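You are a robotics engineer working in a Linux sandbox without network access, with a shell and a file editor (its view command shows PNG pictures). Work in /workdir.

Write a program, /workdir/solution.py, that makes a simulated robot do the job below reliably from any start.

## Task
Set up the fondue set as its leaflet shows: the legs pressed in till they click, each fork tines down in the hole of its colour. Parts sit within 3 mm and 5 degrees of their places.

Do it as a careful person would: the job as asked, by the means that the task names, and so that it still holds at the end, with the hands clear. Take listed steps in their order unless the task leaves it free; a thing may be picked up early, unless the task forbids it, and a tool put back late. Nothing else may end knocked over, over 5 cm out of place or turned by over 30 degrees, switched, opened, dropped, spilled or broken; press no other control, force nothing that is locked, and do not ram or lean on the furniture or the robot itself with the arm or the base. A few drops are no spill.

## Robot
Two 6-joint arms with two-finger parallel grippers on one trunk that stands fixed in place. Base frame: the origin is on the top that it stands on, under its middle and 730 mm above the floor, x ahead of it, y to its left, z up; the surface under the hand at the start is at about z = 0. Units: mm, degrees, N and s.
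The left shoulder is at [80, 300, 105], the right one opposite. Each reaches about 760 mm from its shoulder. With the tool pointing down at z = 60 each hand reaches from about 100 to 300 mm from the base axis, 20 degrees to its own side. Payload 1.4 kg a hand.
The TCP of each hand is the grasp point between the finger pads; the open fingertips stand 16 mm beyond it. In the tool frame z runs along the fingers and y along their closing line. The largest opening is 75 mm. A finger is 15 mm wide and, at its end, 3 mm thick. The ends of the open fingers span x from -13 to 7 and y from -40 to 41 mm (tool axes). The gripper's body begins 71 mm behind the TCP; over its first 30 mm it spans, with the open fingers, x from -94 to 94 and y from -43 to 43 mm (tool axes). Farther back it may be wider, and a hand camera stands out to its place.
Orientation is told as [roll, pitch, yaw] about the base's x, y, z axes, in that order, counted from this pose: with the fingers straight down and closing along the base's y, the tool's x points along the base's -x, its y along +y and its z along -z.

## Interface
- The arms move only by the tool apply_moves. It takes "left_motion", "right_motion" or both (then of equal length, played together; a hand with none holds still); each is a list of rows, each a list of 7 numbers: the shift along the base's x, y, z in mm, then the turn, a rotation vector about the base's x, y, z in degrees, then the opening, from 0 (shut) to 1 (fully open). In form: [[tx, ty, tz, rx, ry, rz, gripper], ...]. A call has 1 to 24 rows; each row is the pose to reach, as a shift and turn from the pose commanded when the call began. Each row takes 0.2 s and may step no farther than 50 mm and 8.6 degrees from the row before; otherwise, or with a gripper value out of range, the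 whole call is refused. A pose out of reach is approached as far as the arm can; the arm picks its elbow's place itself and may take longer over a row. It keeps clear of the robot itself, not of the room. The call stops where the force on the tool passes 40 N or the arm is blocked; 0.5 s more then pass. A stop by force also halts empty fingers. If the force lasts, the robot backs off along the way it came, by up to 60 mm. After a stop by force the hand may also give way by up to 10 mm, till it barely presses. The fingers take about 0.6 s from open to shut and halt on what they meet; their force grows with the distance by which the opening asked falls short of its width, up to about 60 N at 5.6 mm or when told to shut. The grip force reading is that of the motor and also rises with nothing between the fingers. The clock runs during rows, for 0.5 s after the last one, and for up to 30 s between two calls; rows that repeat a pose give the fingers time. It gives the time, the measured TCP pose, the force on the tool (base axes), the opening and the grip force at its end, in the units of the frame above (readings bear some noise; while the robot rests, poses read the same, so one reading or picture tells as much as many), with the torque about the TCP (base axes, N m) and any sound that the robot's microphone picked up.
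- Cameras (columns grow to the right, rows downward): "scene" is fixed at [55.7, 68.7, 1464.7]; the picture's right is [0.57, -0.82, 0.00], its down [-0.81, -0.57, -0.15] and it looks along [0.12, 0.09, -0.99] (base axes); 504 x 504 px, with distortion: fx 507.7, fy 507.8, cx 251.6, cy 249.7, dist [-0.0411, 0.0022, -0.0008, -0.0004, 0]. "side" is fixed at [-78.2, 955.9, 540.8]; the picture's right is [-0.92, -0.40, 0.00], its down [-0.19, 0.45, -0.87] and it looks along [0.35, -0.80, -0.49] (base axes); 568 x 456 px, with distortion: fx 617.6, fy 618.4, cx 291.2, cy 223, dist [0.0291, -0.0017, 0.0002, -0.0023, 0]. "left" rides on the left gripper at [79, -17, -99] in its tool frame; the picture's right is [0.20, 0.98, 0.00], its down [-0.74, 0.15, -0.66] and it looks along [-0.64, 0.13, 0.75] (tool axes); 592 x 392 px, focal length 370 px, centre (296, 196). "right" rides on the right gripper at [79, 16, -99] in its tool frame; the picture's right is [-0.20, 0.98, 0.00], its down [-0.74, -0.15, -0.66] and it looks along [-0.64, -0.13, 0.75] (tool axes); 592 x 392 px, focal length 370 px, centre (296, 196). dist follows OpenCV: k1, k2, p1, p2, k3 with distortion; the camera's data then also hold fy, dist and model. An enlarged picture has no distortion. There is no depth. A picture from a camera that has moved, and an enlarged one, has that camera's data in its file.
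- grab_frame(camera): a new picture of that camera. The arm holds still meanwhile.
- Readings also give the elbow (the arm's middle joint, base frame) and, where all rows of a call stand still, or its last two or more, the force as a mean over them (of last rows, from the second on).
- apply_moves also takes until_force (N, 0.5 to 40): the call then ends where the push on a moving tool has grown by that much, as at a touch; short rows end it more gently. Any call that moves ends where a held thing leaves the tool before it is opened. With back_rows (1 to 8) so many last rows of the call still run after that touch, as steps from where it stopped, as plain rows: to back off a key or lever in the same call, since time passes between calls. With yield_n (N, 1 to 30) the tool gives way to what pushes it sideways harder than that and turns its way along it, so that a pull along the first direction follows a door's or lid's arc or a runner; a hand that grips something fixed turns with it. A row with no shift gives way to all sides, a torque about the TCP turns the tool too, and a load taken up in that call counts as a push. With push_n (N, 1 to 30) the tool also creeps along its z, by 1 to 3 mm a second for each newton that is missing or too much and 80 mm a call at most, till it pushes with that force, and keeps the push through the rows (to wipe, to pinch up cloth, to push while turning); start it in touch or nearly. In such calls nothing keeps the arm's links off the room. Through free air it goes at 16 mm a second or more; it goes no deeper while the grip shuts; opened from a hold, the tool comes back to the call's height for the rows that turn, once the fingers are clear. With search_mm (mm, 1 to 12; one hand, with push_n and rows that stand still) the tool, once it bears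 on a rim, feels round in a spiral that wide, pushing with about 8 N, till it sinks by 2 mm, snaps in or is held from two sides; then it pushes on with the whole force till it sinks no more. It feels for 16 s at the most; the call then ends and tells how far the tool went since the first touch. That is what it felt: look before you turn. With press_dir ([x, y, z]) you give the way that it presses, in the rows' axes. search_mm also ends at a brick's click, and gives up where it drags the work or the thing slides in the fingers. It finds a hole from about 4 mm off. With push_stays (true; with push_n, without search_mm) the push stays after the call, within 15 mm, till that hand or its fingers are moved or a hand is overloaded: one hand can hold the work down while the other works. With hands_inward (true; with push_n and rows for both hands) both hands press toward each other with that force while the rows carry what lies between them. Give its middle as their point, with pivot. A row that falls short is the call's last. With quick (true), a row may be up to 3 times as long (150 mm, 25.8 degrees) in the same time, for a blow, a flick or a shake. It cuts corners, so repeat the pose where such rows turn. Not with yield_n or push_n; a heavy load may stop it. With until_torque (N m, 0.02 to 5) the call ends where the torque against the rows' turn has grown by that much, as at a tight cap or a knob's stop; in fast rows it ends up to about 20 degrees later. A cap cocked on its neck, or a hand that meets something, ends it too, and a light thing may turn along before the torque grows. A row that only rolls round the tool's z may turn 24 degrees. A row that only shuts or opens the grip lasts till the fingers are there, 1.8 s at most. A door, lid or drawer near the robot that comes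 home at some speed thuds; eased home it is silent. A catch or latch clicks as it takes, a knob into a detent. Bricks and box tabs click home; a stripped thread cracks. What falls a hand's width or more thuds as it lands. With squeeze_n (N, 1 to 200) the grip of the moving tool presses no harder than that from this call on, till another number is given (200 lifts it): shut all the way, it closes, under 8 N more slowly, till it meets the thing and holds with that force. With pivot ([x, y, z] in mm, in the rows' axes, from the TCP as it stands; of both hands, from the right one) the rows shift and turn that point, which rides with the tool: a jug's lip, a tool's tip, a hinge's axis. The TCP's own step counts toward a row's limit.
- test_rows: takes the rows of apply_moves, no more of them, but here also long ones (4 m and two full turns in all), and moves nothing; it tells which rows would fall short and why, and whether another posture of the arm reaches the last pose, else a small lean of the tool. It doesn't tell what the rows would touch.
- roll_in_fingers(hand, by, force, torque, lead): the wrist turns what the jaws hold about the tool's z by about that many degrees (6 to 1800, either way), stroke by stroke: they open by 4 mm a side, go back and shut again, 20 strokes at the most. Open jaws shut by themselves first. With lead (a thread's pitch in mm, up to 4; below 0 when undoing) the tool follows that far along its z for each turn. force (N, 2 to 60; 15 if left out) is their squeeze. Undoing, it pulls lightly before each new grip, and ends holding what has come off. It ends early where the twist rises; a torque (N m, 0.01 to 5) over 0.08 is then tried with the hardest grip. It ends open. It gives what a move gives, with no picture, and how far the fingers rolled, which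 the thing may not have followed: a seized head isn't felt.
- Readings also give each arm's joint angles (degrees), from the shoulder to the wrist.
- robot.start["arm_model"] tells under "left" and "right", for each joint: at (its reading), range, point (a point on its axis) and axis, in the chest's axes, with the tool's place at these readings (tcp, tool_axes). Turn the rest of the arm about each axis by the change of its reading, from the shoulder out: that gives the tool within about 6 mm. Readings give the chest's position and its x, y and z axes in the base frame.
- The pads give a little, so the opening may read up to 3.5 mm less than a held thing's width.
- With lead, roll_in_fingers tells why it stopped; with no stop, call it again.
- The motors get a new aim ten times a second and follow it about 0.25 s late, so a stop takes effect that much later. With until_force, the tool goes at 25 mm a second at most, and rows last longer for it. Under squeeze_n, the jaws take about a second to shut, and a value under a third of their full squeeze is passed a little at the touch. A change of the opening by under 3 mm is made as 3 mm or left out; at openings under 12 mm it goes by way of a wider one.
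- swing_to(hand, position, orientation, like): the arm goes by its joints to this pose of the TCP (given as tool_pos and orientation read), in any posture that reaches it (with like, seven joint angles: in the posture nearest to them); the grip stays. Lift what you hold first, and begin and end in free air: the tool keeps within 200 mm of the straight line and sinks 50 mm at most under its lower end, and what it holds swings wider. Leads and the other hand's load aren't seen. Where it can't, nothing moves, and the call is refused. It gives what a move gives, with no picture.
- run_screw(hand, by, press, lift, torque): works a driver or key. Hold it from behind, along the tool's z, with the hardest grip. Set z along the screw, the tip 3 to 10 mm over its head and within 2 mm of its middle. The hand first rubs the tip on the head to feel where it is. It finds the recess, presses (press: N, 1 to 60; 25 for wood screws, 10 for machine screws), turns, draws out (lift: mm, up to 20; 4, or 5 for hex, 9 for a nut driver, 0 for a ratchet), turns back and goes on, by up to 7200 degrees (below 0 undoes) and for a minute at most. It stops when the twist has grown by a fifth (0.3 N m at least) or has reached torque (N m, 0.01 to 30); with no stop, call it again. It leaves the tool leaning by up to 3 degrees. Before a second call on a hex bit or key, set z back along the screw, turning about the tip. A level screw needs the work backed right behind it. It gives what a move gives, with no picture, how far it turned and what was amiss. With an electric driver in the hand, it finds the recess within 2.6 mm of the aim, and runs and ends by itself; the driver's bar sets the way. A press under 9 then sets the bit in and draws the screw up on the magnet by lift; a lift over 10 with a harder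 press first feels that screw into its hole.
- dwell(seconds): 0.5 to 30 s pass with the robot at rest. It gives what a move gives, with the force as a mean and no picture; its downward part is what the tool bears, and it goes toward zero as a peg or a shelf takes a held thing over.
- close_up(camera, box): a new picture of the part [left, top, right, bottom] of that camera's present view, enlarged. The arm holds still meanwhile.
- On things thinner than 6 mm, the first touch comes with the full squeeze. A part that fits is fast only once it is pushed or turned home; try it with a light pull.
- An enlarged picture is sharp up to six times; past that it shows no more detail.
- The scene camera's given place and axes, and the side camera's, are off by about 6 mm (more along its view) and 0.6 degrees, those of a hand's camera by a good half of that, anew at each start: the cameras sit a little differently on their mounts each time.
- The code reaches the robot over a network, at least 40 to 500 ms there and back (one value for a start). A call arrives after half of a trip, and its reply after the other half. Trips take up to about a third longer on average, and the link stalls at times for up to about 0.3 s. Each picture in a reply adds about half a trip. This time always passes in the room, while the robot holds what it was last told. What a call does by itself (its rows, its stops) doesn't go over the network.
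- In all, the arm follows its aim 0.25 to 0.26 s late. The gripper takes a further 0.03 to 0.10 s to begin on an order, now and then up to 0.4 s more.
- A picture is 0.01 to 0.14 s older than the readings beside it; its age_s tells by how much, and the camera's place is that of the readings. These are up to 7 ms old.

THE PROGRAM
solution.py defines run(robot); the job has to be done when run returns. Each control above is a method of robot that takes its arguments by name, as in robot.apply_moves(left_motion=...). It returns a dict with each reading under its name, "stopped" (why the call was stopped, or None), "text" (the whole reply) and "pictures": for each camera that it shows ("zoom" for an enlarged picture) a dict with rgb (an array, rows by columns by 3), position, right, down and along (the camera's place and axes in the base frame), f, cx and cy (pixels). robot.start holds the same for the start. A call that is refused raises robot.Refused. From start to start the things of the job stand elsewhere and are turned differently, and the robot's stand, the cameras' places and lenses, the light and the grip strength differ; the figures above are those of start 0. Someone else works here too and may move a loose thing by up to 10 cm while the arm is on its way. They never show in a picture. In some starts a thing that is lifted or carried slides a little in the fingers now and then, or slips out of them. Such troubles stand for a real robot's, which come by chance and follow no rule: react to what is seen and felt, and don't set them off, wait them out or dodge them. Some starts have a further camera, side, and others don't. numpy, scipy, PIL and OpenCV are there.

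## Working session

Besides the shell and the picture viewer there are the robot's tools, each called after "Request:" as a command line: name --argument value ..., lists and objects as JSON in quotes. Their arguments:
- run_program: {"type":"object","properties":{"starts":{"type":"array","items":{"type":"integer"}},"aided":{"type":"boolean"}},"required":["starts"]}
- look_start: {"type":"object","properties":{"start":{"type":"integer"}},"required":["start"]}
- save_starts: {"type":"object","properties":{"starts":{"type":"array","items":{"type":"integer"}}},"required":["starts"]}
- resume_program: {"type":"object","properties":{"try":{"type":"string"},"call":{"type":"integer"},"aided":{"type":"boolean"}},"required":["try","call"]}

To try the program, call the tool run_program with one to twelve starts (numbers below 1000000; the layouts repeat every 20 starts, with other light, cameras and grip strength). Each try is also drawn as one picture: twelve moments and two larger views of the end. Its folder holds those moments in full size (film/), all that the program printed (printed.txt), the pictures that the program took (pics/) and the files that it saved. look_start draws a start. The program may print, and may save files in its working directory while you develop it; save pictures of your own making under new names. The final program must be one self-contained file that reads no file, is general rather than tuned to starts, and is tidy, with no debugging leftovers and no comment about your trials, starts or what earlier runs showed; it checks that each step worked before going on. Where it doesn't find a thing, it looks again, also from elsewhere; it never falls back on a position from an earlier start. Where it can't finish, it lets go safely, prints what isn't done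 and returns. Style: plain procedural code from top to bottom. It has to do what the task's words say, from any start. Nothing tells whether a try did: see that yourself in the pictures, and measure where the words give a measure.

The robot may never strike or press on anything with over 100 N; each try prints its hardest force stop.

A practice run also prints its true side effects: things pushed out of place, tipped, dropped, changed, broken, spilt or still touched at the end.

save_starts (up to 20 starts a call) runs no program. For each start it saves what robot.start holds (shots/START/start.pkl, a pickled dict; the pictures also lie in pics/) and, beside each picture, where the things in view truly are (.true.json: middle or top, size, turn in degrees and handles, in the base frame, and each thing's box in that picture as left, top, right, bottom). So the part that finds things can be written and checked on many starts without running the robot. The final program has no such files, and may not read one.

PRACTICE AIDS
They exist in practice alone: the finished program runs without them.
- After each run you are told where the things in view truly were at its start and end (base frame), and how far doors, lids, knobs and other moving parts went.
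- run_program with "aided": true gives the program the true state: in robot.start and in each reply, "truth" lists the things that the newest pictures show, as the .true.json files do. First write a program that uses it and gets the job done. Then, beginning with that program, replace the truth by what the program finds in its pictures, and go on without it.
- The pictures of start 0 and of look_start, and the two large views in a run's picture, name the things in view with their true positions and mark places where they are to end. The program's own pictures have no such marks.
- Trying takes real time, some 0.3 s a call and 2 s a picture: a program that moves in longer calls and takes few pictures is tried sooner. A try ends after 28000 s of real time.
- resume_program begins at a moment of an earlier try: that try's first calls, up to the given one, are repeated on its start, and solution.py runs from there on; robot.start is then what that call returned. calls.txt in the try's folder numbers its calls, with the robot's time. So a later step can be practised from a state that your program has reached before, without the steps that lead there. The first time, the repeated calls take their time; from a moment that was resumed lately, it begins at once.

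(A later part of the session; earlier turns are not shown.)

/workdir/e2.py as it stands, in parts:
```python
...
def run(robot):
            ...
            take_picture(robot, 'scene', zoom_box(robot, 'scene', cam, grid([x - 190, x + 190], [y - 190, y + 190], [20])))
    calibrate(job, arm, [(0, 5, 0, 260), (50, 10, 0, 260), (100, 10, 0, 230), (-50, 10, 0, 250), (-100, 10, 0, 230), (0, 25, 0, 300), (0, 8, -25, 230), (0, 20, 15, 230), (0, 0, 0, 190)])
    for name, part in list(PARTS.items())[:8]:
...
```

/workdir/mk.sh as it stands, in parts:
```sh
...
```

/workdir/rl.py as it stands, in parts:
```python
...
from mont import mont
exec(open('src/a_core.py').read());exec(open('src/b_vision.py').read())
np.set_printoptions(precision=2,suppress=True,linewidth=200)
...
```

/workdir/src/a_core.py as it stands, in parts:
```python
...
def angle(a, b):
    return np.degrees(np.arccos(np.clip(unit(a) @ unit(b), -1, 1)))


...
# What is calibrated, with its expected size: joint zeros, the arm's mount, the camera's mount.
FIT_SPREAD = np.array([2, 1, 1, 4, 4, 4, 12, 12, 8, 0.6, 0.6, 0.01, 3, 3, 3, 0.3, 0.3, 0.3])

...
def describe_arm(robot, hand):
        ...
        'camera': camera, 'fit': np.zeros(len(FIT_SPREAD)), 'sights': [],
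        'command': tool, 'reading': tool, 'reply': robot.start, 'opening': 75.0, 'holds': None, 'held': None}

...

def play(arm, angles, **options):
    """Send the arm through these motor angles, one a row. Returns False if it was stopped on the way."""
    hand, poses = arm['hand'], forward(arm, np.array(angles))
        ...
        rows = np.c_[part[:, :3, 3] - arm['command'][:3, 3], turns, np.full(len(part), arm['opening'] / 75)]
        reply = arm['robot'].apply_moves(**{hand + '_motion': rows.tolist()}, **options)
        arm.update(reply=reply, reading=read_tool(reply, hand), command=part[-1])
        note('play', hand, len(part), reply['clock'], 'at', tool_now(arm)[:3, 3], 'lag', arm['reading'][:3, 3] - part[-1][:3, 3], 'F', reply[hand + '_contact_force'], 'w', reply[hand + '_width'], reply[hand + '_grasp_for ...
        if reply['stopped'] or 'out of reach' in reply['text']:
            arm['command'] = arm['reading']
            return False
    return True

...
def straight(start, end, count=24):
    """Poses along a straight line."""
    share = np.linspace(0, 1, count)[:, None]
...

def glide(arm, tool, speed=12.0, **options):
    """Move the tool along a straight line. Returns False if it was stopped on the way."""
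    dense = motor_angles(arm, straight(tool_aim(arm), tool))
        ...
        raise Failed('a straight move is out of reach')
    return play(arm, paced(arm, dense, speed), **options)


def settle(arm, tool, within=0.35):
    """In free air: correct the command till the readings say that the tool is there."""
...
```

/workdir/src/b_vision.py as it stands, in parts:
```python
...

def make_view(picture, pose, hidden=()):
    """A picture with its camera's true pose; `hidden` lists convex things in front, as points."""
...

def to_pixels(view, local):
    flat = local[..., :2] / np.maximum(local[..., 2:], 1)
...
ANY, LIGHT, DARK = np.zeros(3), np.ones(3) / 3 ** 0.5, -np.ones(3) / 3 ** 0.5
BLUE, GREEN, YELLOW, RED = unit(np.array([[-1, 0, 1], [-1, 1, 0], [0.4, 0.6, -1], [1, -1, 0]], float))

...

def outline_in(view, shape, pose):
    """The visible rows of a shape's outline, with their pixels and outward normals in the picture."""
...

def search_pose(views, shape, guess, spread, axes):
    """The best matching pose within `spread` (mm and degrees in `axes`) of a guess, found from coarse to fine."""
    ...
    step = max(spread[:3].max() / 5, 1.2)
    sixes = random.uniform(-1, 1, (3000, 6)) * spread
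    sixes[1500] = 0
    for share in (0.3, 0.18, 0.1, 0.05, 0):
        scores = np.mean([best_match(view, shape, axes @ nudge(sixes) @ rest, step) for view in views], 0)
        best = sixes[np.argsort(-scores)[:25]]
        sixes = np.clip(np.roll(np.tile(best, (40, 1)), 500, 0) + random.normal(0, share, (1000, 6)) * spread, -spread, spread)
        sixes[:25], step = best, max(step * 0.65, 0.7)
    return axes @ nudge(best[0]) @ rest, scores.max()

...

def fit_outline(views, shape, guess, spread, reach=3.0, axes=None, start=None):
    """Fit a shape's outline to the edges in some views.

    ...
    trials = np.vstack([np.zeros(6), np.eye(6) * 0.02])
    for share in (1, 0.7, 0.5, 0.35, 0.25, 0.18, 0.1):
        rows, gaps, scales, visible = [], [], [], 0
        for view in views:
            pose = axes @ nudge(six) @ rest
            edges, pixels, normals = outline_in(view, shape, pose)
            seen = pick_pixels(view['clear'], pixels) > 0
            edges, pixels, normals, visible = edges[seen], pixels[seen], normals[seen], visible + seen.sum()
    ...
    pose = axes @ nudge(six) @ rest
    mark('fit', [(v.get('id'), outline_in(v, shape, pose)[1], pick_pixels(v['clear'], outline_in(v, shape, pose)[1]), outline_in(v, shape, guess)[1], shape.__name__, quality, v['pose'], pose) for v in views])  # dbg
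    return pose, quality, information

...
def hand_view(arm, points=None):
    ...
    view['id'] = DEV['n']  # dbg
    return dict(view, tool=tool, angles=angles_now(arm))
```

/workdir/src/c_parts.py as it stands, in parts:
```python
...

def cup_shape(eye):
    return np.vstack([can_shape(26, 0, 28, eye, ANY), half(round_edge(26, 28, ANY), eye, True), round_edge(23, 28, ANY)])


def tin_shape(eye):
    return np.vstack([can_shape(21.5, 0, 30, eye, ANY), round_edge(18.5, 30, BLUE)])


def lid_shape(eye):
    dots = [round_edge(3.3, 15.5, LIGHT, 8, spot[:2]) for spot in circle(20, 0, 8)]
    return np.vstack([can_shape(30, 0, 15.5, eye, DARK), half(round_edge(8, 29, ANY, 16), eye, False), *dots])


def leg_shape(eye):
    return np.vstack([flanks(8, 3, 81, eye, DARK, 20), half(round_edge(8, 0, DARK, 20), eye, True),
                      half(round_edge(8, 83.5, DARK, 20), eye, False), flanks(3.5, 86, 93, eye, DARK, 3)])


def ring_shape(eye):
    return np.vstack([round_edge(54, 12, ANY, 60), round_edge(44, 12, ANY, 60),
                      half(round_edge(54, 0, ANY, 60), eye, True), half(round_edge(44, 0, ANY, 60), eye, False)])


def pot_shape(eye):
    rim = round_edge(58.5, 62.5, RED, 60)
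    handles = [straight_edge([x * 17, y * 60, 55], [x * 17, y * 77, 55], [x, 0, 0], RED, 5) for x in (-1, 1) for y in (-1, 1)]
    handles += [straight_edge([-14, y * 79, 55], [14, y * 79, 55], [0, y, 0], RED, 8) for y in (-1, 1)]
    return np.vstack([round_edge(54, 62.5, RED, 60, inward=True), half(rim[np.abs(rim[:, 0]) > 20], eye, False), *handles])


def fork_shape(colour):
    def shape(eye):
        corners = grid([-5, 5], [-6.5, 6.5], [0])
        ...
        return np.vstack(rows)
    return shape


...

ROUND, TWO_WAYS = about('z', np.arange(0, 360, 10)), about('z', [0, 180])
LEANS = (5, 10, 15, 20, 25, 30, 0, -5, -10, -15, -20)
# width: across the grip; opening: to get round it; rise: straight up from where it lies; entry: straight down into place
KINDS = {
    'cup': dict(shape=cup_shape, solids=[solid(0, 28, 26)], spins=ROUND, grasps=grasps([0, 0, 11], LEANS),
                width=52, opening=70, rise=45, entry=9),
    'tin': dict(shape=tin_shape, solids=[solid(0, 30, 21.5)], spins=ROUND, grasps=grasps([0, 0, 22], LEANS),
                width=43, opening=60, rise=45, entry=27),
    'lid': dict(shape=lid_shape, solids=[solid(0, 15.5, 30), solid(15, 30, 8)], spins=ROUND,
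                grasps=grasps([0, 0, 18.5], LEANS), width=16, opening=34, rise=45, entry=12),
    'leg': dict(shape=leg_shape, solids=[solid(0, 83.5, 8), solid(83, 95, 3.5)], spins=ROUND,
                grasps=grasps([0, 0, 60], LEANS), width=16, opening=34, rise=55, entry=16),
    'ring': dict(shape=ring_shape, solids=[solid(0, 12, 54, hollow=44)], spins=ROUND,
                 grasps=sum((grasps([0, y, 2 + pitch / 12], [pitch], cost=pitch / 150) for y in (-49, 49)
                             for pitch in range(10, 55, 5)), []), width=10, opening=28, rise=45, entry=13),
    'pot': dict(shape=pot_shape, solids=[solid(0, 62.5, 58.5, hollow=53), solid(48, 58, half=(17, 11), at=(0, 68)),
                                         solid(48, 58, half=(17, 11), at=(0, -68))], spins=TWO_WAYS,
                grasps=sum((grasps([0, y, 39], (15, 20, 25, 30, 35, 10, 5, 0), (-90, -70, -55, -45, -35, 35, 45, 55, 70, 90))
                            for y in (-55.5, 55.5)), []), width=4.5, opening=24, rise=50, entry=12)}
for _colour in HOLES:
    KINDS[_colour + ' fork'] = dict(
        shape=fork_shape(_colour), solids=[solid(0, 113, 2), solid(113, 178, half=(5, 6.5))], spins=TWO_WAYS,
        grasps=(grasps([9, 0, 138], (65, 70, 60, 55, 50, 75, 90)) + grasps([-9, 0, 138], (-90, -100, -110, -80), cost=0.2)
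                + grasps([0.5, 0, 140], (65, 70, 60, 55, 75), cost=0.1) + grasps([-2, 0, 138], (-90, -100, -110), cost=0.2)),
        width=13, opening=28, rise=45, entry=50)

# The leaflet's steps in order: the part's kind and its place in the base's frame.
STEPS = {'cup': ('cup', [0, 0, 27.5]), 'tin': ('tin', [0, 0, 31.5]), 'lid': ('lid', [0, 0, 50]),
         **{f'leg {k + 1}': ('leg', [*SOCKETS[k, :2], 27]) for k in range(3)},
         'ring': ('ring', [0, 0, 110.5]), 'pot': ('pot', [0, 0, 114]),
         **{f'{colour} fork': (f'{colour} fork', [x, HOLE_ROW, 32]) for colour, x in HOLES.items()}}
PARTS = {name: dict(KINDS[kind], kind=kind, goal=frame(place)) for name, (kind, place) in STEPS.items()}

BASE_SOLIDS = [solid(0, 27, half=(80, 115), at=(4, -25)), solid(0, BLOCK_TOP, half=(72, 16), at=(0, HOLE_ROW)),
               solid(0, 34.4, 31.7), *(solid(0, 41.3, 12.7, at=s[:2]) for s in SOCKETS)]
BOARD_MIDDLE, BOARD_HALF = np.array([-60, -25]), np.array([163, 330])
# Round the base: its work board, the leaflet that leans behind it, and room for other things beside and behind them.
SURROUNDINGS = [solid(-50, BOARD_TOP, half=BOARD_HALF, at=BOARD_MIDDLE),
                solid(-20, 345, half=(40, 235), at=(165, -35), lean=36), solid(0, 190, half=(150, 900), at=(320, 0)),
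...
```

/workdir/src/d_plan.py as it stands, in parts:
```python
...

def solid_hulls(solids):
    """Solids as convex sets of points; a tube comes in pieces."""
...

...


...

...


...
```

View /workdir/v/a.png

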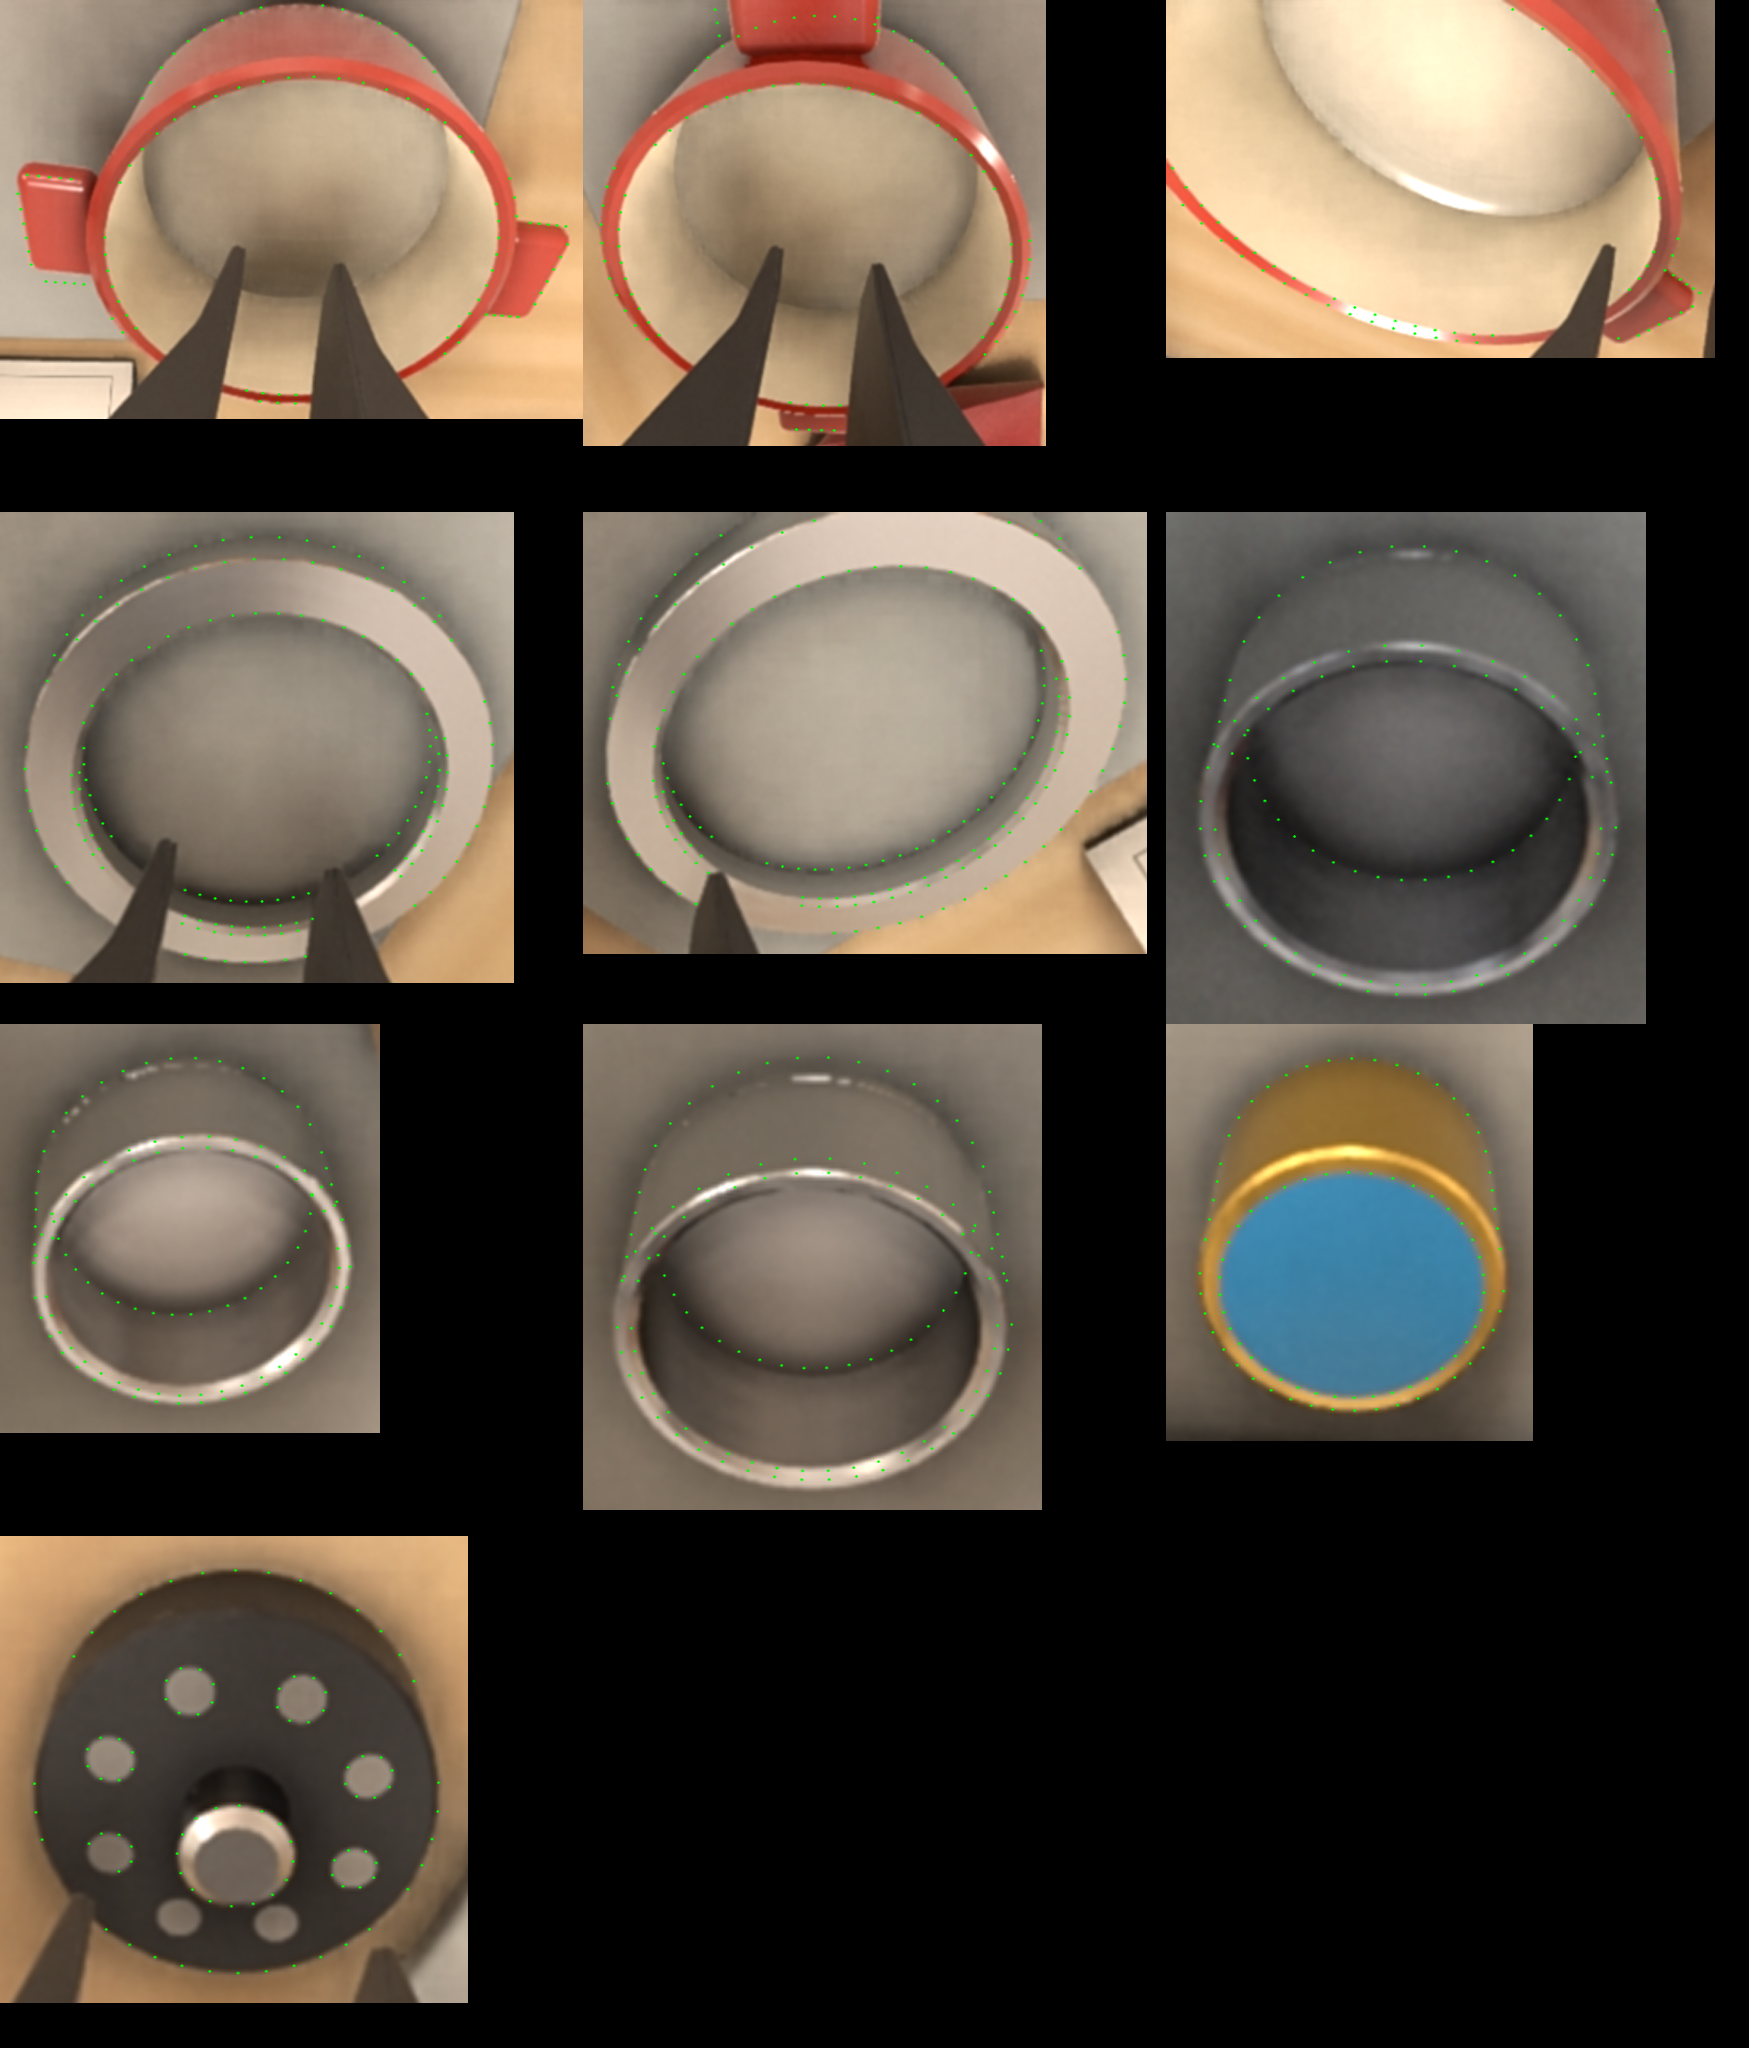

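```bash
cd /workdir && python3 - <<'E'
import re
# ---------------- core
s=open('src/a_core.py').read()
s=s.replace("0.01, 3, 3, 3, 0.3","0.01, 3, 3, 5, 0.3")
i=s.index("def settle(")
s=s[:i]+'''def rebase(arm):
    """In free air: count most of the gap between command and reading as lasting, so that the next move makes up for it."""
    gap = six_of(inverse(arm['command']) @ arm['reading'])
    arm['command'] = arm['command'] @ nudge(gap * (1 - 0.4 / max(length(gap[:3]), 1)))


def set_opening(arm, opening):
    arm['opening'] = float(opening)
    play(arm, [backward(arm, arm['command'])] * 2)
    return width_now(arm)
'''
s=s.replace("def play(arm, angles, **options):","def play(arm, angles):").replace("rows.tolist()}, **options)","rows.tolist()})").replace("options or '', ","")
s=s.replace("def glide(arm, tool, speed=12.0, **options):","def glide(arm, tool, speed):").replace("paced(arm, dense, speed), **options)","paced(arm, dense, speed))")
s=s.replace("""        if reply['stopped'] or 'out of reach' in reply['text']:
            arm['command'] = arm['reading']
            return False
    return True""","""        arm['clicked'] |= any(word in str(reply.get('heard')) for word in ('snap', 'click'))
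        stopped = reply['stopped'] or 'out of reach' in reply['text']
        if stopped:
            arm['command'] = arm['reading']
        if arm['holds'] and arm['opening'] == 0 and width_now(arm) < PARTS[arm['holds']]['width'] * 0.4:
            name, arm['holds'] = arm['holds'], None
            raise Failed(f'the {name} slipped out of the fingers')
        if stopped:
            raise Failed('the arm was stopped on its way')""")
s=s.replace('one a row. Returns False if it was stopped on the way."""','one a row."""').replace('straight line. Returns False if it was stopped on the way."""','straight line."""').replace("    return play(arm, paced(","    play(arm, paced(")
s=s.replace("'holds': None, 'held': None}","'holds': None, 'held': None,\n        'clicked': False}")
open('src/a_core.py','w').write(s)

# ---------------- vision
s=open('src/b_vision.py').read()
i=s.index("def make_view");j=s.index("def to_pixels")
s=s[:i]+'''def make_view(picture, pose, fingers=()):
    """A picture with its camera's true pose; `fingers` are convex sets of points that hide a part of it."""
    view = {'rgb': cv2.GaussianBlur(picture['rgb'].astype(np.float32), (0, 0), 0.7), 'pose': pose, 'slopes': {},
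            'f': np.array([picture['f'], picture.get('fy', picture['f'])]), 'solids': [],
            'centre': np.array([picture['cx'], picture['cy']]), 'dist': picture.get('dist'),
            'clear': np.zeros(picture['rgb'].shape[:2], np.uint8)}
    view['clear'][3:-3, 3:-3] = 1
    for points in fingers:
        local = carry(inverse(pose), points)
        pixels = np.clip(to_pixels(view, local[local[:, 2] > 5]), -20000, 20000)
        cv2.fillConvexPoly(view['clear'], cv2.convexHull(pixels.astype(np.int32)), 0)
    return view


'''+s[j:]
s=s.replace("unit(np.array([[-1, 0, 1], [-1, 1, 0], [0.4, 0.6, -1], [1, -1, 0]], float))","unit(np.array([[-1, -0.2, 0.7], [-1, 0.3, -0.3], [0.4, 0.3, -1], [0.3, -1, -0.7]]))")
i=s.index("def outline_in");j=s.index("def search_pose")
s=s[:i]+'''def in_sight(solids, eyes, points, slack=-0.8):
    """Whether nothing solid lies between the points and the eyes."""
    rays = eyes - points
    steps = np.minimum(np.cumsum(np.linspace(1.5, 6, 70)), length(rays)[..., None] - 25)
    return gaps_to(solids, points[..., None, :] + unit(rays)[..., None, :] * steps[..., None], 10.0).min(-1) > slack


def visible_edges(view, thing, pose):
    eye = view['pose'][:3, 3]
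    edges = thing['shape'](carry(inverse(pose), [eye])[0])
    return edges[in_sight(view['solids'] + put_at(pose, thing['solids']), eye, carry(pose, edges[:, :3]))]


def drawn(view, edges, poses):
    """An outline's pixels, tangents and outward normals in a view."""
    pixels = project(view, edges[:, :3], poses)
    along, out = (project(view, edges[:, :3] + 0.1 * edges[:, k:k + 3], poses) - pixels for k in (3, 6))
    along = unit(along)
    normals = along[..., ::-1] * [1, -1]
    return pixels, along, normals * np.where((normals * out).sum(-1) < 0, -1, 1)[..., None]


def best_match(view, edges, poses, step):
    """How well an outline matches the picture's edges (0 to 1) at each of some poses about `step` mm apart."""
    blur = max(round(1.2 * step * pixels_per_mm(view, poses[:, :3, 3].mean(0))) / 2, 0.5)
    if blur not in view['slopes']:
        soft = cv2.GaussianBlur(np.log(view['rgb'] + 25), (0, 0), blur)
        slopes = -np.stack(np.gradient(soft, axis=(1, 0)), -1) * (blur + 0.7)
        view['slopes'][blur] = slopes / (np.sqrt((slopes ** 2).sum((2, 3), keepdims=True)) + 0.035)
    plain, scores = length(edges[:, 9:]) == 0, []
    for part in np.array_split(poses, len(poses) // 1000 + 1):
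        pixels, along, normals = drawn(view, edges, part)
        slopes = pick_pixels(view['slopes'][blur], pixels)
        across, lengthwise = (slopes[..., 0] * v[..., :1] + slopes[..., 1] * v[..., 1:] for v in (normals, along))
        fits = np.where(plain, length(across), (across * edges[:, 9:]).sum(-1) * 1.2) - length(lengthwise)
        seen = pick_pixels(view['clear'], pixels)
        scores.append(((np.maximum(fits, -0.2) * seen).sum(1), seen.sum(1)))
    sums, counts = np.concatenate(scores, 1)
    return sums / np.maximum(counts, max(0.8 * np.percentile(counts, 75), 20))


'''+s[j:]
s=s.replace("def search_pose(views, shape, guess","def search_pose(views, thing, guess").replace("    sixes[1500] = 0\n","    sixes[0], pose = 0, guess\n")
s=s.replace("""        scores = np.mean([best_match(view, shape, axes @ nudge(sixes) @ rest, step) for view in views], 0)
        best = sixes[np.argsort(-scores)[:25]]
        sixes = np.clip(np.roll(np.tile(best, (40, 1)), 500, 0) + random.normal(0, share, (1000, 6)) * spread, -spread, spread)
        sixes[:25], step = best, max(step * 0.65, 0.7)
    return axes @ nudge(best[0]) @ rest, scores.max()""","""        poses = axes @ nudge(sixes) @ rest
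        scores = np.mean([best_match(view, visible_edges(view, thing, pose), poses, step) for view in views], 0)
        best, pose = sixes[np.argsort(-scores)[:25]], poses[scores.argmax()]
        sixes = np.clip(np.tile(best, (24, 1)) + random.normal(0, share, (600, 6)) * spread, -spread, spread)
        sixes[:25], step = best, max(step * 0.65, 0.7)
    return pose, scores.max()""").replace("(3000, 6)","(2500, 6)")
s=s.replace("def fit_outline(views, shape,","def fit_outline(views, thing,").replace("Fit a shape's outline","Fit a thing's outline")
s=s.replace("""    for share in (1, 0.7, 0.5, 0.35, 0.25, 0.18, 0.1):
        rows, gaps, scales, visible = [], [], [], 0
        for view in views:
            pose = axes @ nudge(six) @ rest
            edges, pixels, normals = outline_in(view, shape, pose)
""","""    outlines = [visible_edges(view, thing, axes @ nudge(six) @ rest) for view in views]
    for share in (1, 0.7, 0.5, 0.35, 0.25, 0.18, 0.1):
        rows, gaps, scales, visible, pose = [], [], [], 0, axes @ nudge(six) @ rest
        for view, edges in zip(views, outlines):
            pixels, _, normals = drawn(view, edges, pose)
""")
i=s.index("    mark('fit'");j=s.index("    return pose, quality, information")
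s=s[:i]+"    mark('fit', [(v.get('id'), drawn(v, e, pose)[0], pick_pixels(v['clear'], drawn(v, e, pose)[0]), drawn(v, e, guess)[0], thing['shape'].__name__, quality, v['pose'], pose) for v, e in zip(views, outlines)])  # dbg\n"+s[j:]
open('src/b_vision.py','w').write(s)

# ---------------- parts
s=open('src/c_parts.py').read()
i=s.index("def cup_shape");j=s.index("def fork_shape")
s=s[:i]+'''def cup_shape(eye):
    return np.vstack([can_shape(26, 1.4, 28, eye, ANY), half(round_edge(26, 27.8, LIGHT), eye, True),
                      round_edge(23.6, 27.8, LIGHT, inward=True)])


def tin_shape(eye):
    return np.vstack([can_shape(21.2, 1.4, 29.6, eye, ANY), round_edge(18.4, 30, BLUE)])


def lid_shape(eye):
    dots = [round_edge(3.4, 16.8, LIGHT, 8, spot[:2]) for spot in circle(20, 0, 8)]
    return np.vstack([can_shape(29.6, 0.8, 15.6, eye, ANY), round_edge(8.05, 28.3, LIGHT, 16), *dots])


def leg_shape(eye):
    pin = np.vstack([flanks(3.5, 85, 91, eye, DARK, 3), half(round_edge(3.2, 92.5, DARK, 12), eye, False)])
    return np.vstack([flanks(8, 3, 79, eye, DARK, 20), half(round_edge(7.7, 0.5, DARK, 20), eye, True),
                      half(round_edge(8, 81.5, DARK, 20), eye, False), pin])


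def ring_shape(eye):
    return np.vstack([round_edge(54.1, 12, ANY, 60), round_edge(43.85, 12, ANY, 60), half(round_edge(54.1, 0, ANY, 40), eye, True)])


def pot_shape(eye):
    rim = round_edge(59.8, 62.3, RED, 80)
    handles = [straight_edge([x * 15, y * 63, 55], [x * 15, y * 75, 55], [x, 0, 0], RED, 5) for x in (-1, 1) for y in (-1, 1)]
    handles += [straight_edge([-11, y * 78.4, 55], [11, y * 78.4, 55], [0, y, 0], RED, 7) for y in (-1, 1)]
    return np.vstack([round_edge(55.1, 62.5, RED, 80, inward=True), half(rim[np.abs(rim[:, 0]) > 20], eye, False), *handles])


'''+s[j:]
s=s.replace("def fork_shape(colour):\n    def shape(eye):","def fork_shape_of(colour):\n    def fork_shape(eye):").replace("    return shape\n","    return fork_shape\n").replace("shape=fork_shape(_colour)","shape=fork_shape_of(_colour)")
i=s.index("ROUND, TWO_WAYS");j=s.index("BOARD_MIDDLE")
s=s[:i]+'''ROUND, TWO_WAYS = about('z', np.arange(0, 360, 10)), about('z', [0, 180])
LEANS = (5, 10, 15, 20, 25, 30, 0, -5, -10, -15, -20)
# width: across the grip; opening: to get round it; rise: straight up from where it lies; entry: straight down into its place;
# middle: the height on its axis about which it is looked for.
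KINDS = {
    'cup': dict(shape=cup_shape, solids=[solid(0, 28, 26, hollow=23.5)], spins=ROUND, grasps=grasps([0, 0, 11], LEANS),
                width=52, opening=70, rise=45, entry=8, middle=24),
    'tin': dict(shape=tin_shape, solids=[solid(0, 30, 21.2)], spins=ROUND, grasps=grasps([0, 0, 21], LEANS),
                width=43, opening=60, rise=45, entry=25, middle=26),
    'lid': dict(shape=lid_shape, solids=[solid(0, 16, 29.6), solid(15, 29, 8)], spins=ROUND,
                grasps=grasps([0, 0, 19], LEANS), width=16, opening=34, rise=45, entry=14, middle=15),
    'leg': dict(shape=leg_shape, solids=[solid(0, 81.5, 8), solid(81, 94, 3.3)], spins=ROUND,
                grasps=grasps([0, 0, 58], LEANS), width=16, opening=34, rise=55, entry=14, middle=55),
    'ring': dict(shape=ring_shape, solids=[solid(0, 12, 54, hollow=43)], spins=ROUND,
                 grasps=sum((grasps([0, y, 2 + pitch / 12], [pitch], cost=pitch / 150) for y in (-48, 48)
                             for pitch in range(10, 55, 5)), []), width=12, opening=30, rise=45, entry=14, middle=12),
    'pot': dict(shape=pot_shape, spins=TWO_WAYS,
                solids=[solid(8, 62, 59, hollow=54.5), solid(0, 10, 40), solid(7, 14, 55),
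                        *(solid(47, 55, half=(15, 10), at=(0, y)) for y in (-68, 68))],
                grasps=sum((grasps([0, y, 38], (15, 20, 25, 30, 35, 10, 5, 0), (-90, -70, -55, -45, -35, 35, 45, 55, 70, 90))
                            for y in (-56, 56)), []), width=6, opening=26, rise=50, entry=12, middle=60)}
for _colour in HOLES:
    KINDS[_colour + ' fork'] = dict(
        shape=fork_shape_of(_colour), solids=[solid(0, 113, 1.5), solid(113, 178, half=(4.6, 6.1))], spins=TWO_WAYS,
        grasps=(grasps([7, 0, 140], (65, 70, 60, 55, 50, 75, 90)) + grasps([-7, 0, 144], (-90, -100, -110, -80), cost=0.2)
                + grasps([0.5, 0, 140], (65, 70, 60, 55, 75), cost=0.1) + grasps([-2, 0, 144], (-90, -100, -110), cost=0.2)),
        width=13, opening=28, rise=45, entry=49, middle=140)

# The leaflet's steps in order: the part's kind and its place in the base's frame.
STEPS = {'cup': ('cup', [0, 0, 27.7]), 'tin': ('tin', [0, 0, 31.7]), 'lid': ('lid', [0, 0, 48.7]),
         **{f'leg {k + 1}': ('leg', [*SOCKETS[k, :2], 28]) for k in range(3)},
         'ring': ('ring', [0, 0, 110]), 'pot': ('pot', [0, 0, 115]),
         **{f'{colour} fork': (f'{colour} fork', [x, HOLE_ROW, 32]) for colour, x in HOLES.items()}}
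PARTS = {name: dict(KINDS[kind], kind=kind.split()[-1], goal=frame(place)) for name, (kind, place) in STEPS.items()}

BASE = dict(shape=base_shape, solids=[solid(0, 27, half=(80, 115), at=(4, -25)), solid(0, 34.4, 31.7),
                                      solid(0, BLOCK_TOP, half=(72, 16), at=(0, HOLE_ROW)),
                                      *(solid(0, 41.3, 12.7, at=s[:2]) for s in SOCKETS)])
'''+s[j:]
open('src/c_parts.py','w').write(s)

s=open('src/d_plan.py').read()
s=s.replace("BASE_SOLIDS","BASE['solids']")
s=s.replace("""    if not play(arm, paced(arm, route(job, arm, goal), speed)):
        raise Failed('the arm was stopped on its way')
""","""    play(arm, paced(arm, route(job, arm, goal), speed))
    rebase(arm)
""")
i=s.index("def obstacles");j=s.index("def arm_gaps")
s=s[:i]+'''def set_solids(job, without=None):
    """The base and the parts, as far as it is known where they are."""
    solids = put_at(job['base'], BASE['solids']) + job['stands']
    for name, pose in job['things'].items():
        solids += [] if name == without else put_at(pose, PARTS[name]['solids'])
    return solids


def obstacles(job, arm, without=None):
    """Everything that this arm has to keep clear of."""
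    solids = [solid(-50, 0, half=(2000, 2000)), solid(0, 75, 48), solid(0, 900, 28)]
    for other in job['arms']:
        solids += put_at(mount(other, other['fit']) @ frame(other['foot']), [solid(0, 135, 42), solid(0, 6, half=(36, 100))])
        solids += [] if other is arm else arm_solids(other) + load_solids(other)
    return solids + put_at(job['board'], SURROUNDINGS) + set_solids(job, without)


'''+s[j:]
s=s.replace('''    held = put_at(tool @ arm['held'], PARTS[arm['holds']]['solids']) if arm['holds'] else []
    return [rod(a, b, 42) for a, b in zip(joints, joints[1:])] + put_at(tool, hand) + held
''','''    return [rod(a, b, 42) for a, b in zip(joints, joints[1:])] + put_at(tool, hand)


def load_solids(arm):
    return put_at(tool_now(arm) @ arm['held'], PARTS[arm['holds']]['solids']) if arm['holds'] else []
''').replace("where it stands now, with what it holds.","where it stands now.")
s=s.replace("""    hand = [solid(-170, -70, 40, at=(-44, 0)), solid(-90, -30, half=(57, arm['opening'] / 2 + 28), at=(-37, 0)),
            solid(-30, 16, half=(22, arm['opening'] / 2 + 15), at=(-13, 0)),""","""    hand = [solid(-170, -70, 40, at=(-44, 0)), solid(-90, -30, half=(57, width_now(arm) / 2 + 28), at=(-37, 0)),
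            solid(-30, 16, half=(22, width_now(arm) / 2 + 15), at=(-13, 0)),""")
i=s.index("def solid_hulls");j=s.index("def gaps_to")
s=s[:i]+'''def surface_points(solids):
    points = []
    for pose, size, radius, _, low, high in solids:
        outline = circle(radius, 0, int(radius / 5) + 3) if radius else grid([-size[0], size[0]], [-size[1], size[1]], [0])
        points += [carry(pose, outline + UP * z) for z in np.linspace(low, high, int((high - low) / 30) + 2)]
    return np.vstack(points)


'''+s[j:]
s=s.replace("np.vstack(solid_hulls(PARTS[arm['holds']]['solids'])))[::2]","surface_points(PARTS[arm['holds']]['solids']))")
s=s.replace('''def grasp_merits(job, arm, name, pose, placing, chosen=slice(None)):
    """Tool poses and their merits, by spin and grasp, for taking the part at `pose` or for leaving it there."""
    part = PARTS[name]
    tools = pose @ part['spins'][:, None] @ np.array([tool for tool, _ in part['grasps']])[chosen]
''','''def grasp_merits(job, arm, name, pose, placing):
    """Tool poses and their merits, by spin and grasp, for taking the part at `pose` or for leaving it there."""
    part = PARTS[name]
    tools = pose @ part['spins'][:, None] @ np.array([tool for tool, _ in part['grasps']])
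''')
open('src/d_plan.py','w').write(s)
E
cat > src/e_look.py <<'E'


# ------------------------------------------------------------------ looking with the hands

def viewpoints(job, arm, target, distances, room, without=None):
    """Reachable tool poses, `room` clear of everything, from which the camera sees `target`; with motor angles and eyes."""
    yaw, pitch, roll, distance = grid(range(-105, 106, 15), (-10, 0, 8, 16, 26, 38, 52, 66), (-25, 0, 25), distances).T
    turns = about('z', heading(target - arm['foot'])) @ about('y', -pitch) @ about('x', roll) @ tilt(yaw)
    cameras = turns @ hand_camera(arm)
    eyes = target - cameras[:, :3, :3] @ unit(np.array([0, -0.22, 1])) * distance[:, None]
    tools = frame(eyes - cameras[:, :3, 3]) @ turns
    q = motor_angles(arm, tools)
    able = np.flatnonzero((joint_room(arm, q) > 4) & (eyes[:, 2] > target[2] + 0.3 * distance))
    able = able[arm_gaps(arm, q[able], obstacles(job, arm), hand_balls(arm, arm['opening'])).min(1) > room]
    able = able[in_sight(obstacles(job, arm, without) if without else [], eyes[able], target + UP * 3, 1.0)]
    if not len(able):
        raise Failed('there is no place to look from')
    return tools[able], q[able], eyes[able]


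def two_viewpoints(job, arm, target, distances, room, without):
    """Two tool poses from which the camera sees `target` from well different sides, the nearer one first."""
    tools, q, eyes = viewpoints(job, arm, target, distances, room, without)
    rays, way = eyes - target, np.abs(q - angles_now(arm)).max(1)
    cost = length(rays) / 100 + np.abs(angle(rays, UP) - 40) / 25 + np.abs(q[:, 4] - 90) / 60 + np.abs(q[:, 5]) / 150
    sides = unit(rays[:, :2])
    pairs = (cost + way / 150)[:, None] + cost + 8 * (sides @ sides.T) ** 2 + np.abs(q[:, None] - q).max(-1) / 150
    return tools[list(np.unravel_index(pairs.argmin(), pairs.shape))]


def behind(job, view, without=None):
    """The view with what may hide the part `without`, or else the base."""
    solids = set_solids(job, without)[0 if without else len(BASE['solids']):]
    for arm in job['arms']:
        solids += [] if without and arm['holds'] == without else load_solids(arm)
        solids += [] if arm['hand'] == view['hand'] else arm_solids(arm)
    return dict(view, solids=solids)


def base_in(job, view, doubt):
    """The base's pose as it appears in a view whose direction may be off by `doubt` degrees."""
    view, step = behind(job, view), 0.6 if doubt > 3 else 0.3
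    turns = np.arange(-doubt, doubt + 0.01, step)
    turns = frame(turn=grid(turns, turns, np.arange(-(doubt // 2), doubt // 2 + 1) * 1.5))
    poses = view['pose'] @ turns @ inverse(view['pose']) @ job['base']
    pose = poses[best_match(view, visible_edges(view, BASE, job['base'])[::2], poses, step * 4).argmax()]
    for reach in (min(doubt, 5), 1.5):
        pose, quality, information = fit_outline([view], BASE, pose, [doubt] * 3 + [doubt / 2.5] * 3, reach)
    return pose, quality, information


def calibrate(job, arm, count):
    """Look at the base from several sides and fit the arm's model to what the camera sees."""
    floor = np.diag([0.4, 0.4, 0.3, 0.1, 0.1, 0.1]) ** 2
    target, sights, tried = carry(job['base'], [[0, -40, 45]])[0], [], []

    def misses(fit):
        return np.concatenate([weight @ six_of(inverse(job['base']) @ true_tool(arm, q, fit) @ hand_camera(arm, fit) @ seen)
                               for q, seen, weight in sights] + [fit / FIT_SPREAD])

    while len(sights) < count and len(tried) < count + 4:
        tools, q, eyes = viewpoints(job, arm, target, (200, 250, 310), 55 if len(sights) < 2 else 28)
        value = -np.abs(angle(eyes - target, UP) - 25) * 1.2 - np.abs(length(eyes - target) - 230) / 4
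        if tried:
            value += length((q[:, None] - tried) * [2, 1, 1, 1, 1.2, 0.5]).min(1) - np.abs(q - tried[-1]).max(1) / 8
        else:
            value -= np.abs(q[:, 5]) + np.abs(q[:, 4] - 90)
        travel(job, arm, tools[value.argmax()])
        view = hand_view(arm)
        tried.append(view['angles'])
        pose, quality, information = base_in(job, view, 12 if len(sights) < 2 else 8 if len(sights) < 4 else 3)
        note('calibrate', arm['hand'], view['angles'].round(), quality, six_of(inverse(job['base']) @ pose))  # dbg
        if quality > 0.7:
            weight = np.linalg.cholesky(np.linalg.inv(np.linalg.inv(information + np.eye(6) * 0.01) + floor)).T
            sights.append((view['angles'], inverse(view['pose']) @ pose, weight))
            arm['fit'] = least_squares(misses, arm['fit']).x
    if len(sights) < count / 2:
        raise Failed(f"the {arm['hand']} hand's camera can't make out the base")
    note('fit', arm['fit'], misses(arm['fit'])[:-18].reshape(-1, 6).std(0))  # dbg
    mark('arm', {k: v for k, v in arm.items() if k not in ('robot', 'reply')})  # dbg


def middle_of(name, pose):
    return carry(pose, [[0, 0, PARTS[name]['middle']]])[0]


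def part_in(job, views, name, guess, spread):
    """A loose part's pose in some views, and how well its outline matches."""
    views, axes = [behind(job, view, name) for view in views], frame(middle_of(name, guess))
    pose, match = search_pose(views, PARTS[name], guess, spread, axes)
    pose, quality, _ = fit_outline(views, PARTS[name], guess, np.array(spread) / 2, 1.5, axes, pose)
    note('part', name, match, quality, six_of(inverse(axes) @ pose @ inverse(guess) @ axes), pose[:3, 3])  # dbg
    return pose, match


def inspect(job, arm, name, guess):
    """Look at a part from two sides. Returns its pose, or None if it isn't near `guess`."""
    kind, views = PARTS[name]['kind'], []
    job['things'][name] = guess
    distances = (230, 270, 320) if kind in ('pot', 'ring', 'fork') else (170, 210, 270)
    for tool in two_viewpoints(job, arm, middle_of(name, guess), distances, 22, name):
        travel(job, arm, tool)
        views.append(hand_view(arm))
    lean, turn = 18 if kind in ('cup', 'tin', 'lid') else 4, {'lid': 23, 'pot': 8, 'fork': 5}.get(kind, 0)
    pose, match = part_in(job, views, name, guess, [12, 12, 3 if kind == 'leg' else 10, lean, lean, turn])
    mark('inspect', (name, [(v['id'], v['pose'], v['tool']) for v in views], guess, pose))  # dbg
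    return pose


def check_grip(job, arm):
    """Look where the held part sits in the fingers. Returns the view."""
    name, view = arm['holds'], hand_view(arm)
    part, tool, views = PARTS[name], view['tool'], [behind(job, view, name)]
    guess = tool @ arm['held']
    pose, quality, _ = fit_outline(views, part, guess, [1.5, 0.4, 1.5, 0.7, 1.5, 0.7], 2, tool)
    start, match = search_pose(views, part, guess, [9, 0.7, 12, 2, 14, 2], tool)
    slid, better, _ = fit_outline(views, part, guess, [5, 0.5, 6, 1.2, 7, 1.2], 1.5, tool, start)
    note('held', name, quality, six_of(inverse(tool) @ pose @ inverse(arm['held'])), 'or', match, better, six_of(inverse(tool) @ slid @ inverse(arm['held'])))  # dbg
    arm['held'] = inverse(tool) @ (slid if better > quality + 0.1 else pose)
    return view


def own_error(job, arm):
    """By the carrying hand's camera: the shift from where the base is held to be to where it is for this arm."""
    view = behind(job, check_grip(job, arm))
    pose, quality, _ = fit_outline([view], BASE, job['base'], [1, 1, 0.7, 0.2, 0.2, 0.2], 2.5)
    note('base', quality, six_of(inverse(job['base']) @ pose))  # dbg
    return pose @ inverse(job['base']) if quality > 0.5 else np.eye(4)


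def watched_error(job, arm, error, places):
    """The same by the other hand's camera, from these tool poses, or else from where it is."""
    helper, name, views = job['arms'][arm is job['arms'][0]], arm['holds'], []
    believed = tool_now(arm) @ arm['held']
    for tool in places if len(places) else [None]:
        if tool is not None:
            travel(job, helper, tool)
        view = hand_view(helper, np.vstack([carry(job['base'], grid([-75, 75], [HOLE_ROW - 20, HOLE_ROW + 20], [BLOCK_TOP])),
                                            carry(believed, [[0, 0, 90]])]))
        pose, quality, _ = base_in(job, view, 2)
        note('base', quality, six_of(inverse(job['base']) @ pose))  # dbg
        views.append(behind(job, dict(view, pose=job['base'] @ inverse(pose) @ view['pose']), name))
    guess = inverse(error) @ believed
    axes, spread = frame(middle_of(name, guess)), np.array([2, 2, 1, 1.5, 1.5, 0.5]) * (1 if len(places) else 0.15)
    start, match = search_pose(views, PARTS[name], guess, spread * 2.5, axes)
    pose, quality, _ = fit_outline(views, PARTS[name], guess, spread, 1.2, axes, start)
    note('watched', name, match, quality, six_of(inverse(axes) @ pose @ inverse(guess) @ axes), pose[:3, 3] - guess[:3, 3])  # dbg
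    return believed @ inverse(pose)
E
sed -i "s/return dict(view, tool=tool, angles=angles_now(arm))/return dict(view, hand=hand, tool=tool, angles=angles_now(arm))/" src/b_vision.py
sed -i "s/return np.degrees(np.arccos(np.clip(unit(a) @ unit(b), -1, 1)))/return np.degrees(np.arccos(np.clip((unit(a) * unit(b)).sum(-1), -1, 1)))/" src/a_core.py
cat > src/g_steps.py <<'E'


# ------------------------------------------------------------------ taking and placing

def choose_grasp(job, arm, name, goal):
    """The grasp that serves best both where the part is and at `goal`, as a tool pose in the part's frame."""
    tools, taking = grasp_merits(job, arm, name, job['things'][name], False)
    leaving = grasp_merits(job, arm, name, goal, True)[1].max(0)
    least = np.minimum(taking, leaving)
    value = np.where(least > 0, least + 0.3 * (taking + leaving) - [cost for _, cost in PARTS[name]['grasps']], -9)
    best = np.unravel_index(value.argmax(), value.shape)
    note('grasp', name, [int(b) for b in best], taking[best], leaving[best[1]])  # dbg
    return inverse(job['things'][name]) @ tools[best] if value[best] > -9 else None


def take(job, arm, name, grasp):
    part, pose = PARTS[name], job['things'][name]
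    arm['opening'] = part['opening']
    travel(job, arm, raised(pose @ grasp, part['rise'] + 15))
    for height in (part['rise'] - 15, 0):
        pose, match = part_in(job, [hand_view(arm)], name, pose, [3, 3, 0.7, 0.4, 0.4, 0.5])
        job['things'][name] = pose
        rebase(arm)
        glide(arm, raised(pose @ grasp, height), 8)
    side(job, tool_now(arm)[:3, 3])  # dbg
    width = set_opening(arm, 0)
    held = inverse(tool_now(arm)) @ job['things'].pop(name)
    arm.update(holds=name, held=frame([0, -(held @ grasp)[1, 3], 0]) @ held)
    glide(arm, raised(tool_aim(arm), part['rise']), 10)
    rebase(arm)
    check_grip(job, arm)


def turned_like(name, goal, pose):
    """The place `goal`, turned about its own axis as near to `pose` as the part's symmetry allows."""
    turn = heading((inverse(goal) @ pose)[:2, 0])
    return goal @ about('z', turn if PARTS[name]['spins'] is ROUND else 180 * round(turn / 180))


def aim(job, arm, target):
    """Bring the held part right over its place. Returns that place as this arm has to go for it."""
    name, part = arm['holds'], PARTS[arm['holds']]
    watched, error = angle(tool_now(arm)[:3, 2], -UP) > 48, np.eye(4)
    if watched:
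        check_grip(job, arm)
    for count in range(6):
        if watched:
            helper = job['arms'][arm is job['arms'][0]]
            places = two_viewpoints(job, helper, target[:3, 3] + UP * (part['entry'] + 12), (220, 270, 330), 25, name) if count == 0 else []
            error = watched_error(job, arm, error, places)
        else:
            error = own_error(job, arm)
        pose = tool_now(arm) @ arm['held']
        place = turned_like(name, error @ target, pose)
        off = six_of(inverse(place) @ pose)
        note('off', off)  # dbg
        if count and length(off[:2]) < 0.6 and length(off[3:]) < 1:
            break
        rebase(arm)
        glide(arm, raised(place, part['entry'] + 4) @ inverse(arm['held']), 5)
    return place


def lower(arm, place, height):
    """Move the held part down to that height over its place. Returns how far over its place it then is."""
    glide(arm, raised(place, height) @ inverse(arm['held']), 5)
    note('down', height, six_of(inverse(place) @ tool_now(arm) @ arm['held']))  # dbg
    return (tool_now(arm) @ arm['held'] - place)[2, 3]


def release(job, arm):
    name, part = arm['holds'], PARTS[arm['holds']]
    glide(arm, tool_now(arm), 6)
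    job['things'][name] = tool_now(arm) @ arm['held']
    set_opening(arm, part['width'] + 10)
    arm['holds'], tool = None, tool_aim(arm)
    away = -tool[:3, 2] if angle(tool[:3, 2], -UP) > 48 else UP
    glide(arm, frame(away * 42) @ tool, 10)
    rebase(arm)


def leave(job, arm, goal):
    name, part = arm['holds'], PARTS[arm['holds']]
    targets = goal @ part['spins']
    value = merit(arm, raised(targets, 2) @ inverse(arm['held']), obstacles(job, arm), part['width'] + 8, part['entry'] + 20)
    target = targets[value.argmax()]
    travel(job, arm, raised(target @ inverse(arm['held']), part['entry'] + 20))
    place = aim(job, arm, target)
    side(job, goal[:3, 3] + [0, 0, part['entry']])  # dbg
    rebase(arm)
    lower(arm, place, max(part['entry'] - 7, 0))
    if part['kind'] == 'leg':
        arm['clicked'] = False
        for depth in (10, 14, 18, 22):
            lower(arm, place, -depth)
            if arm['clicked']:
                break
    else:
        over = lower(arm, place, 0 if name == 'tin' else -2)
        for depth in (5, 8, 11):  # dbg
            if name != 'tin' and over + depth < 5: over = lower(arm, place, -depth)  # dbg
    side(job, goal[:3, 3] + [0, 0, part['entry']])  # dbg
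    release(job, arm)
E
python3 - <<'E'
s=open('/workdir/e2.py').read()
i=s.index("    calibrate(job")
s=s[:i]+'''    calibrate(job, job['arms'][1], 3); a = job['arms'][1]
    play(a, paced(a, route(job, a, np.array([100 * np.sign(a['foot'][1]) * a['sign'], 0, 85, 80, 90, 0])), 45))
    calibrate(job, arm, 8)
    for name, part in list(PARTS.items())[FIRST:LAST]:
        goal = raised(job['base'] @ part['goal'], 5.5 if name == 'tin' else 0)
        for attempt in range(2):
            try:
                job['things'][name] = inspect(job, arm, name, job['things'][name])
                grasp = choose_grasp(job, arm, name, goal)
                take(job, arm, name, grasp)
                leave(job, arm, goal)
                job['things'][name] = inspect(job, arm, name, job['things'][name])
                note('placed', six_of(inverse(job['base'] @ part['goal']) @ job['things'][name]))
                break
            except Failed as why:
                note('FAILED', why); arm['holds'] = None; set_opening(arm, 40)
                if part['kind'] in ('fork', 'leg'): break
                take_picture(robot, 'scene')
                c = [t for t in DEV['truth'] if t['name'].split()[-1] == part['kind']][0]; note(c)
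                job['things'][name] = frame([*c['centre'][:2], c['centre'][2] - c['size'][2] / 2])
        note('truth', [(t['name'], t['centre'], t['tilt']) for t in DEV.get('truth', []) if t['name'].split()[-1] == part['kind']])
FIRST, LAST = 8, 10
'''
open('/workdir/e2.py','w').write(s)
E
./mk.sh e2.py
```

```text
1107 solution.py
```

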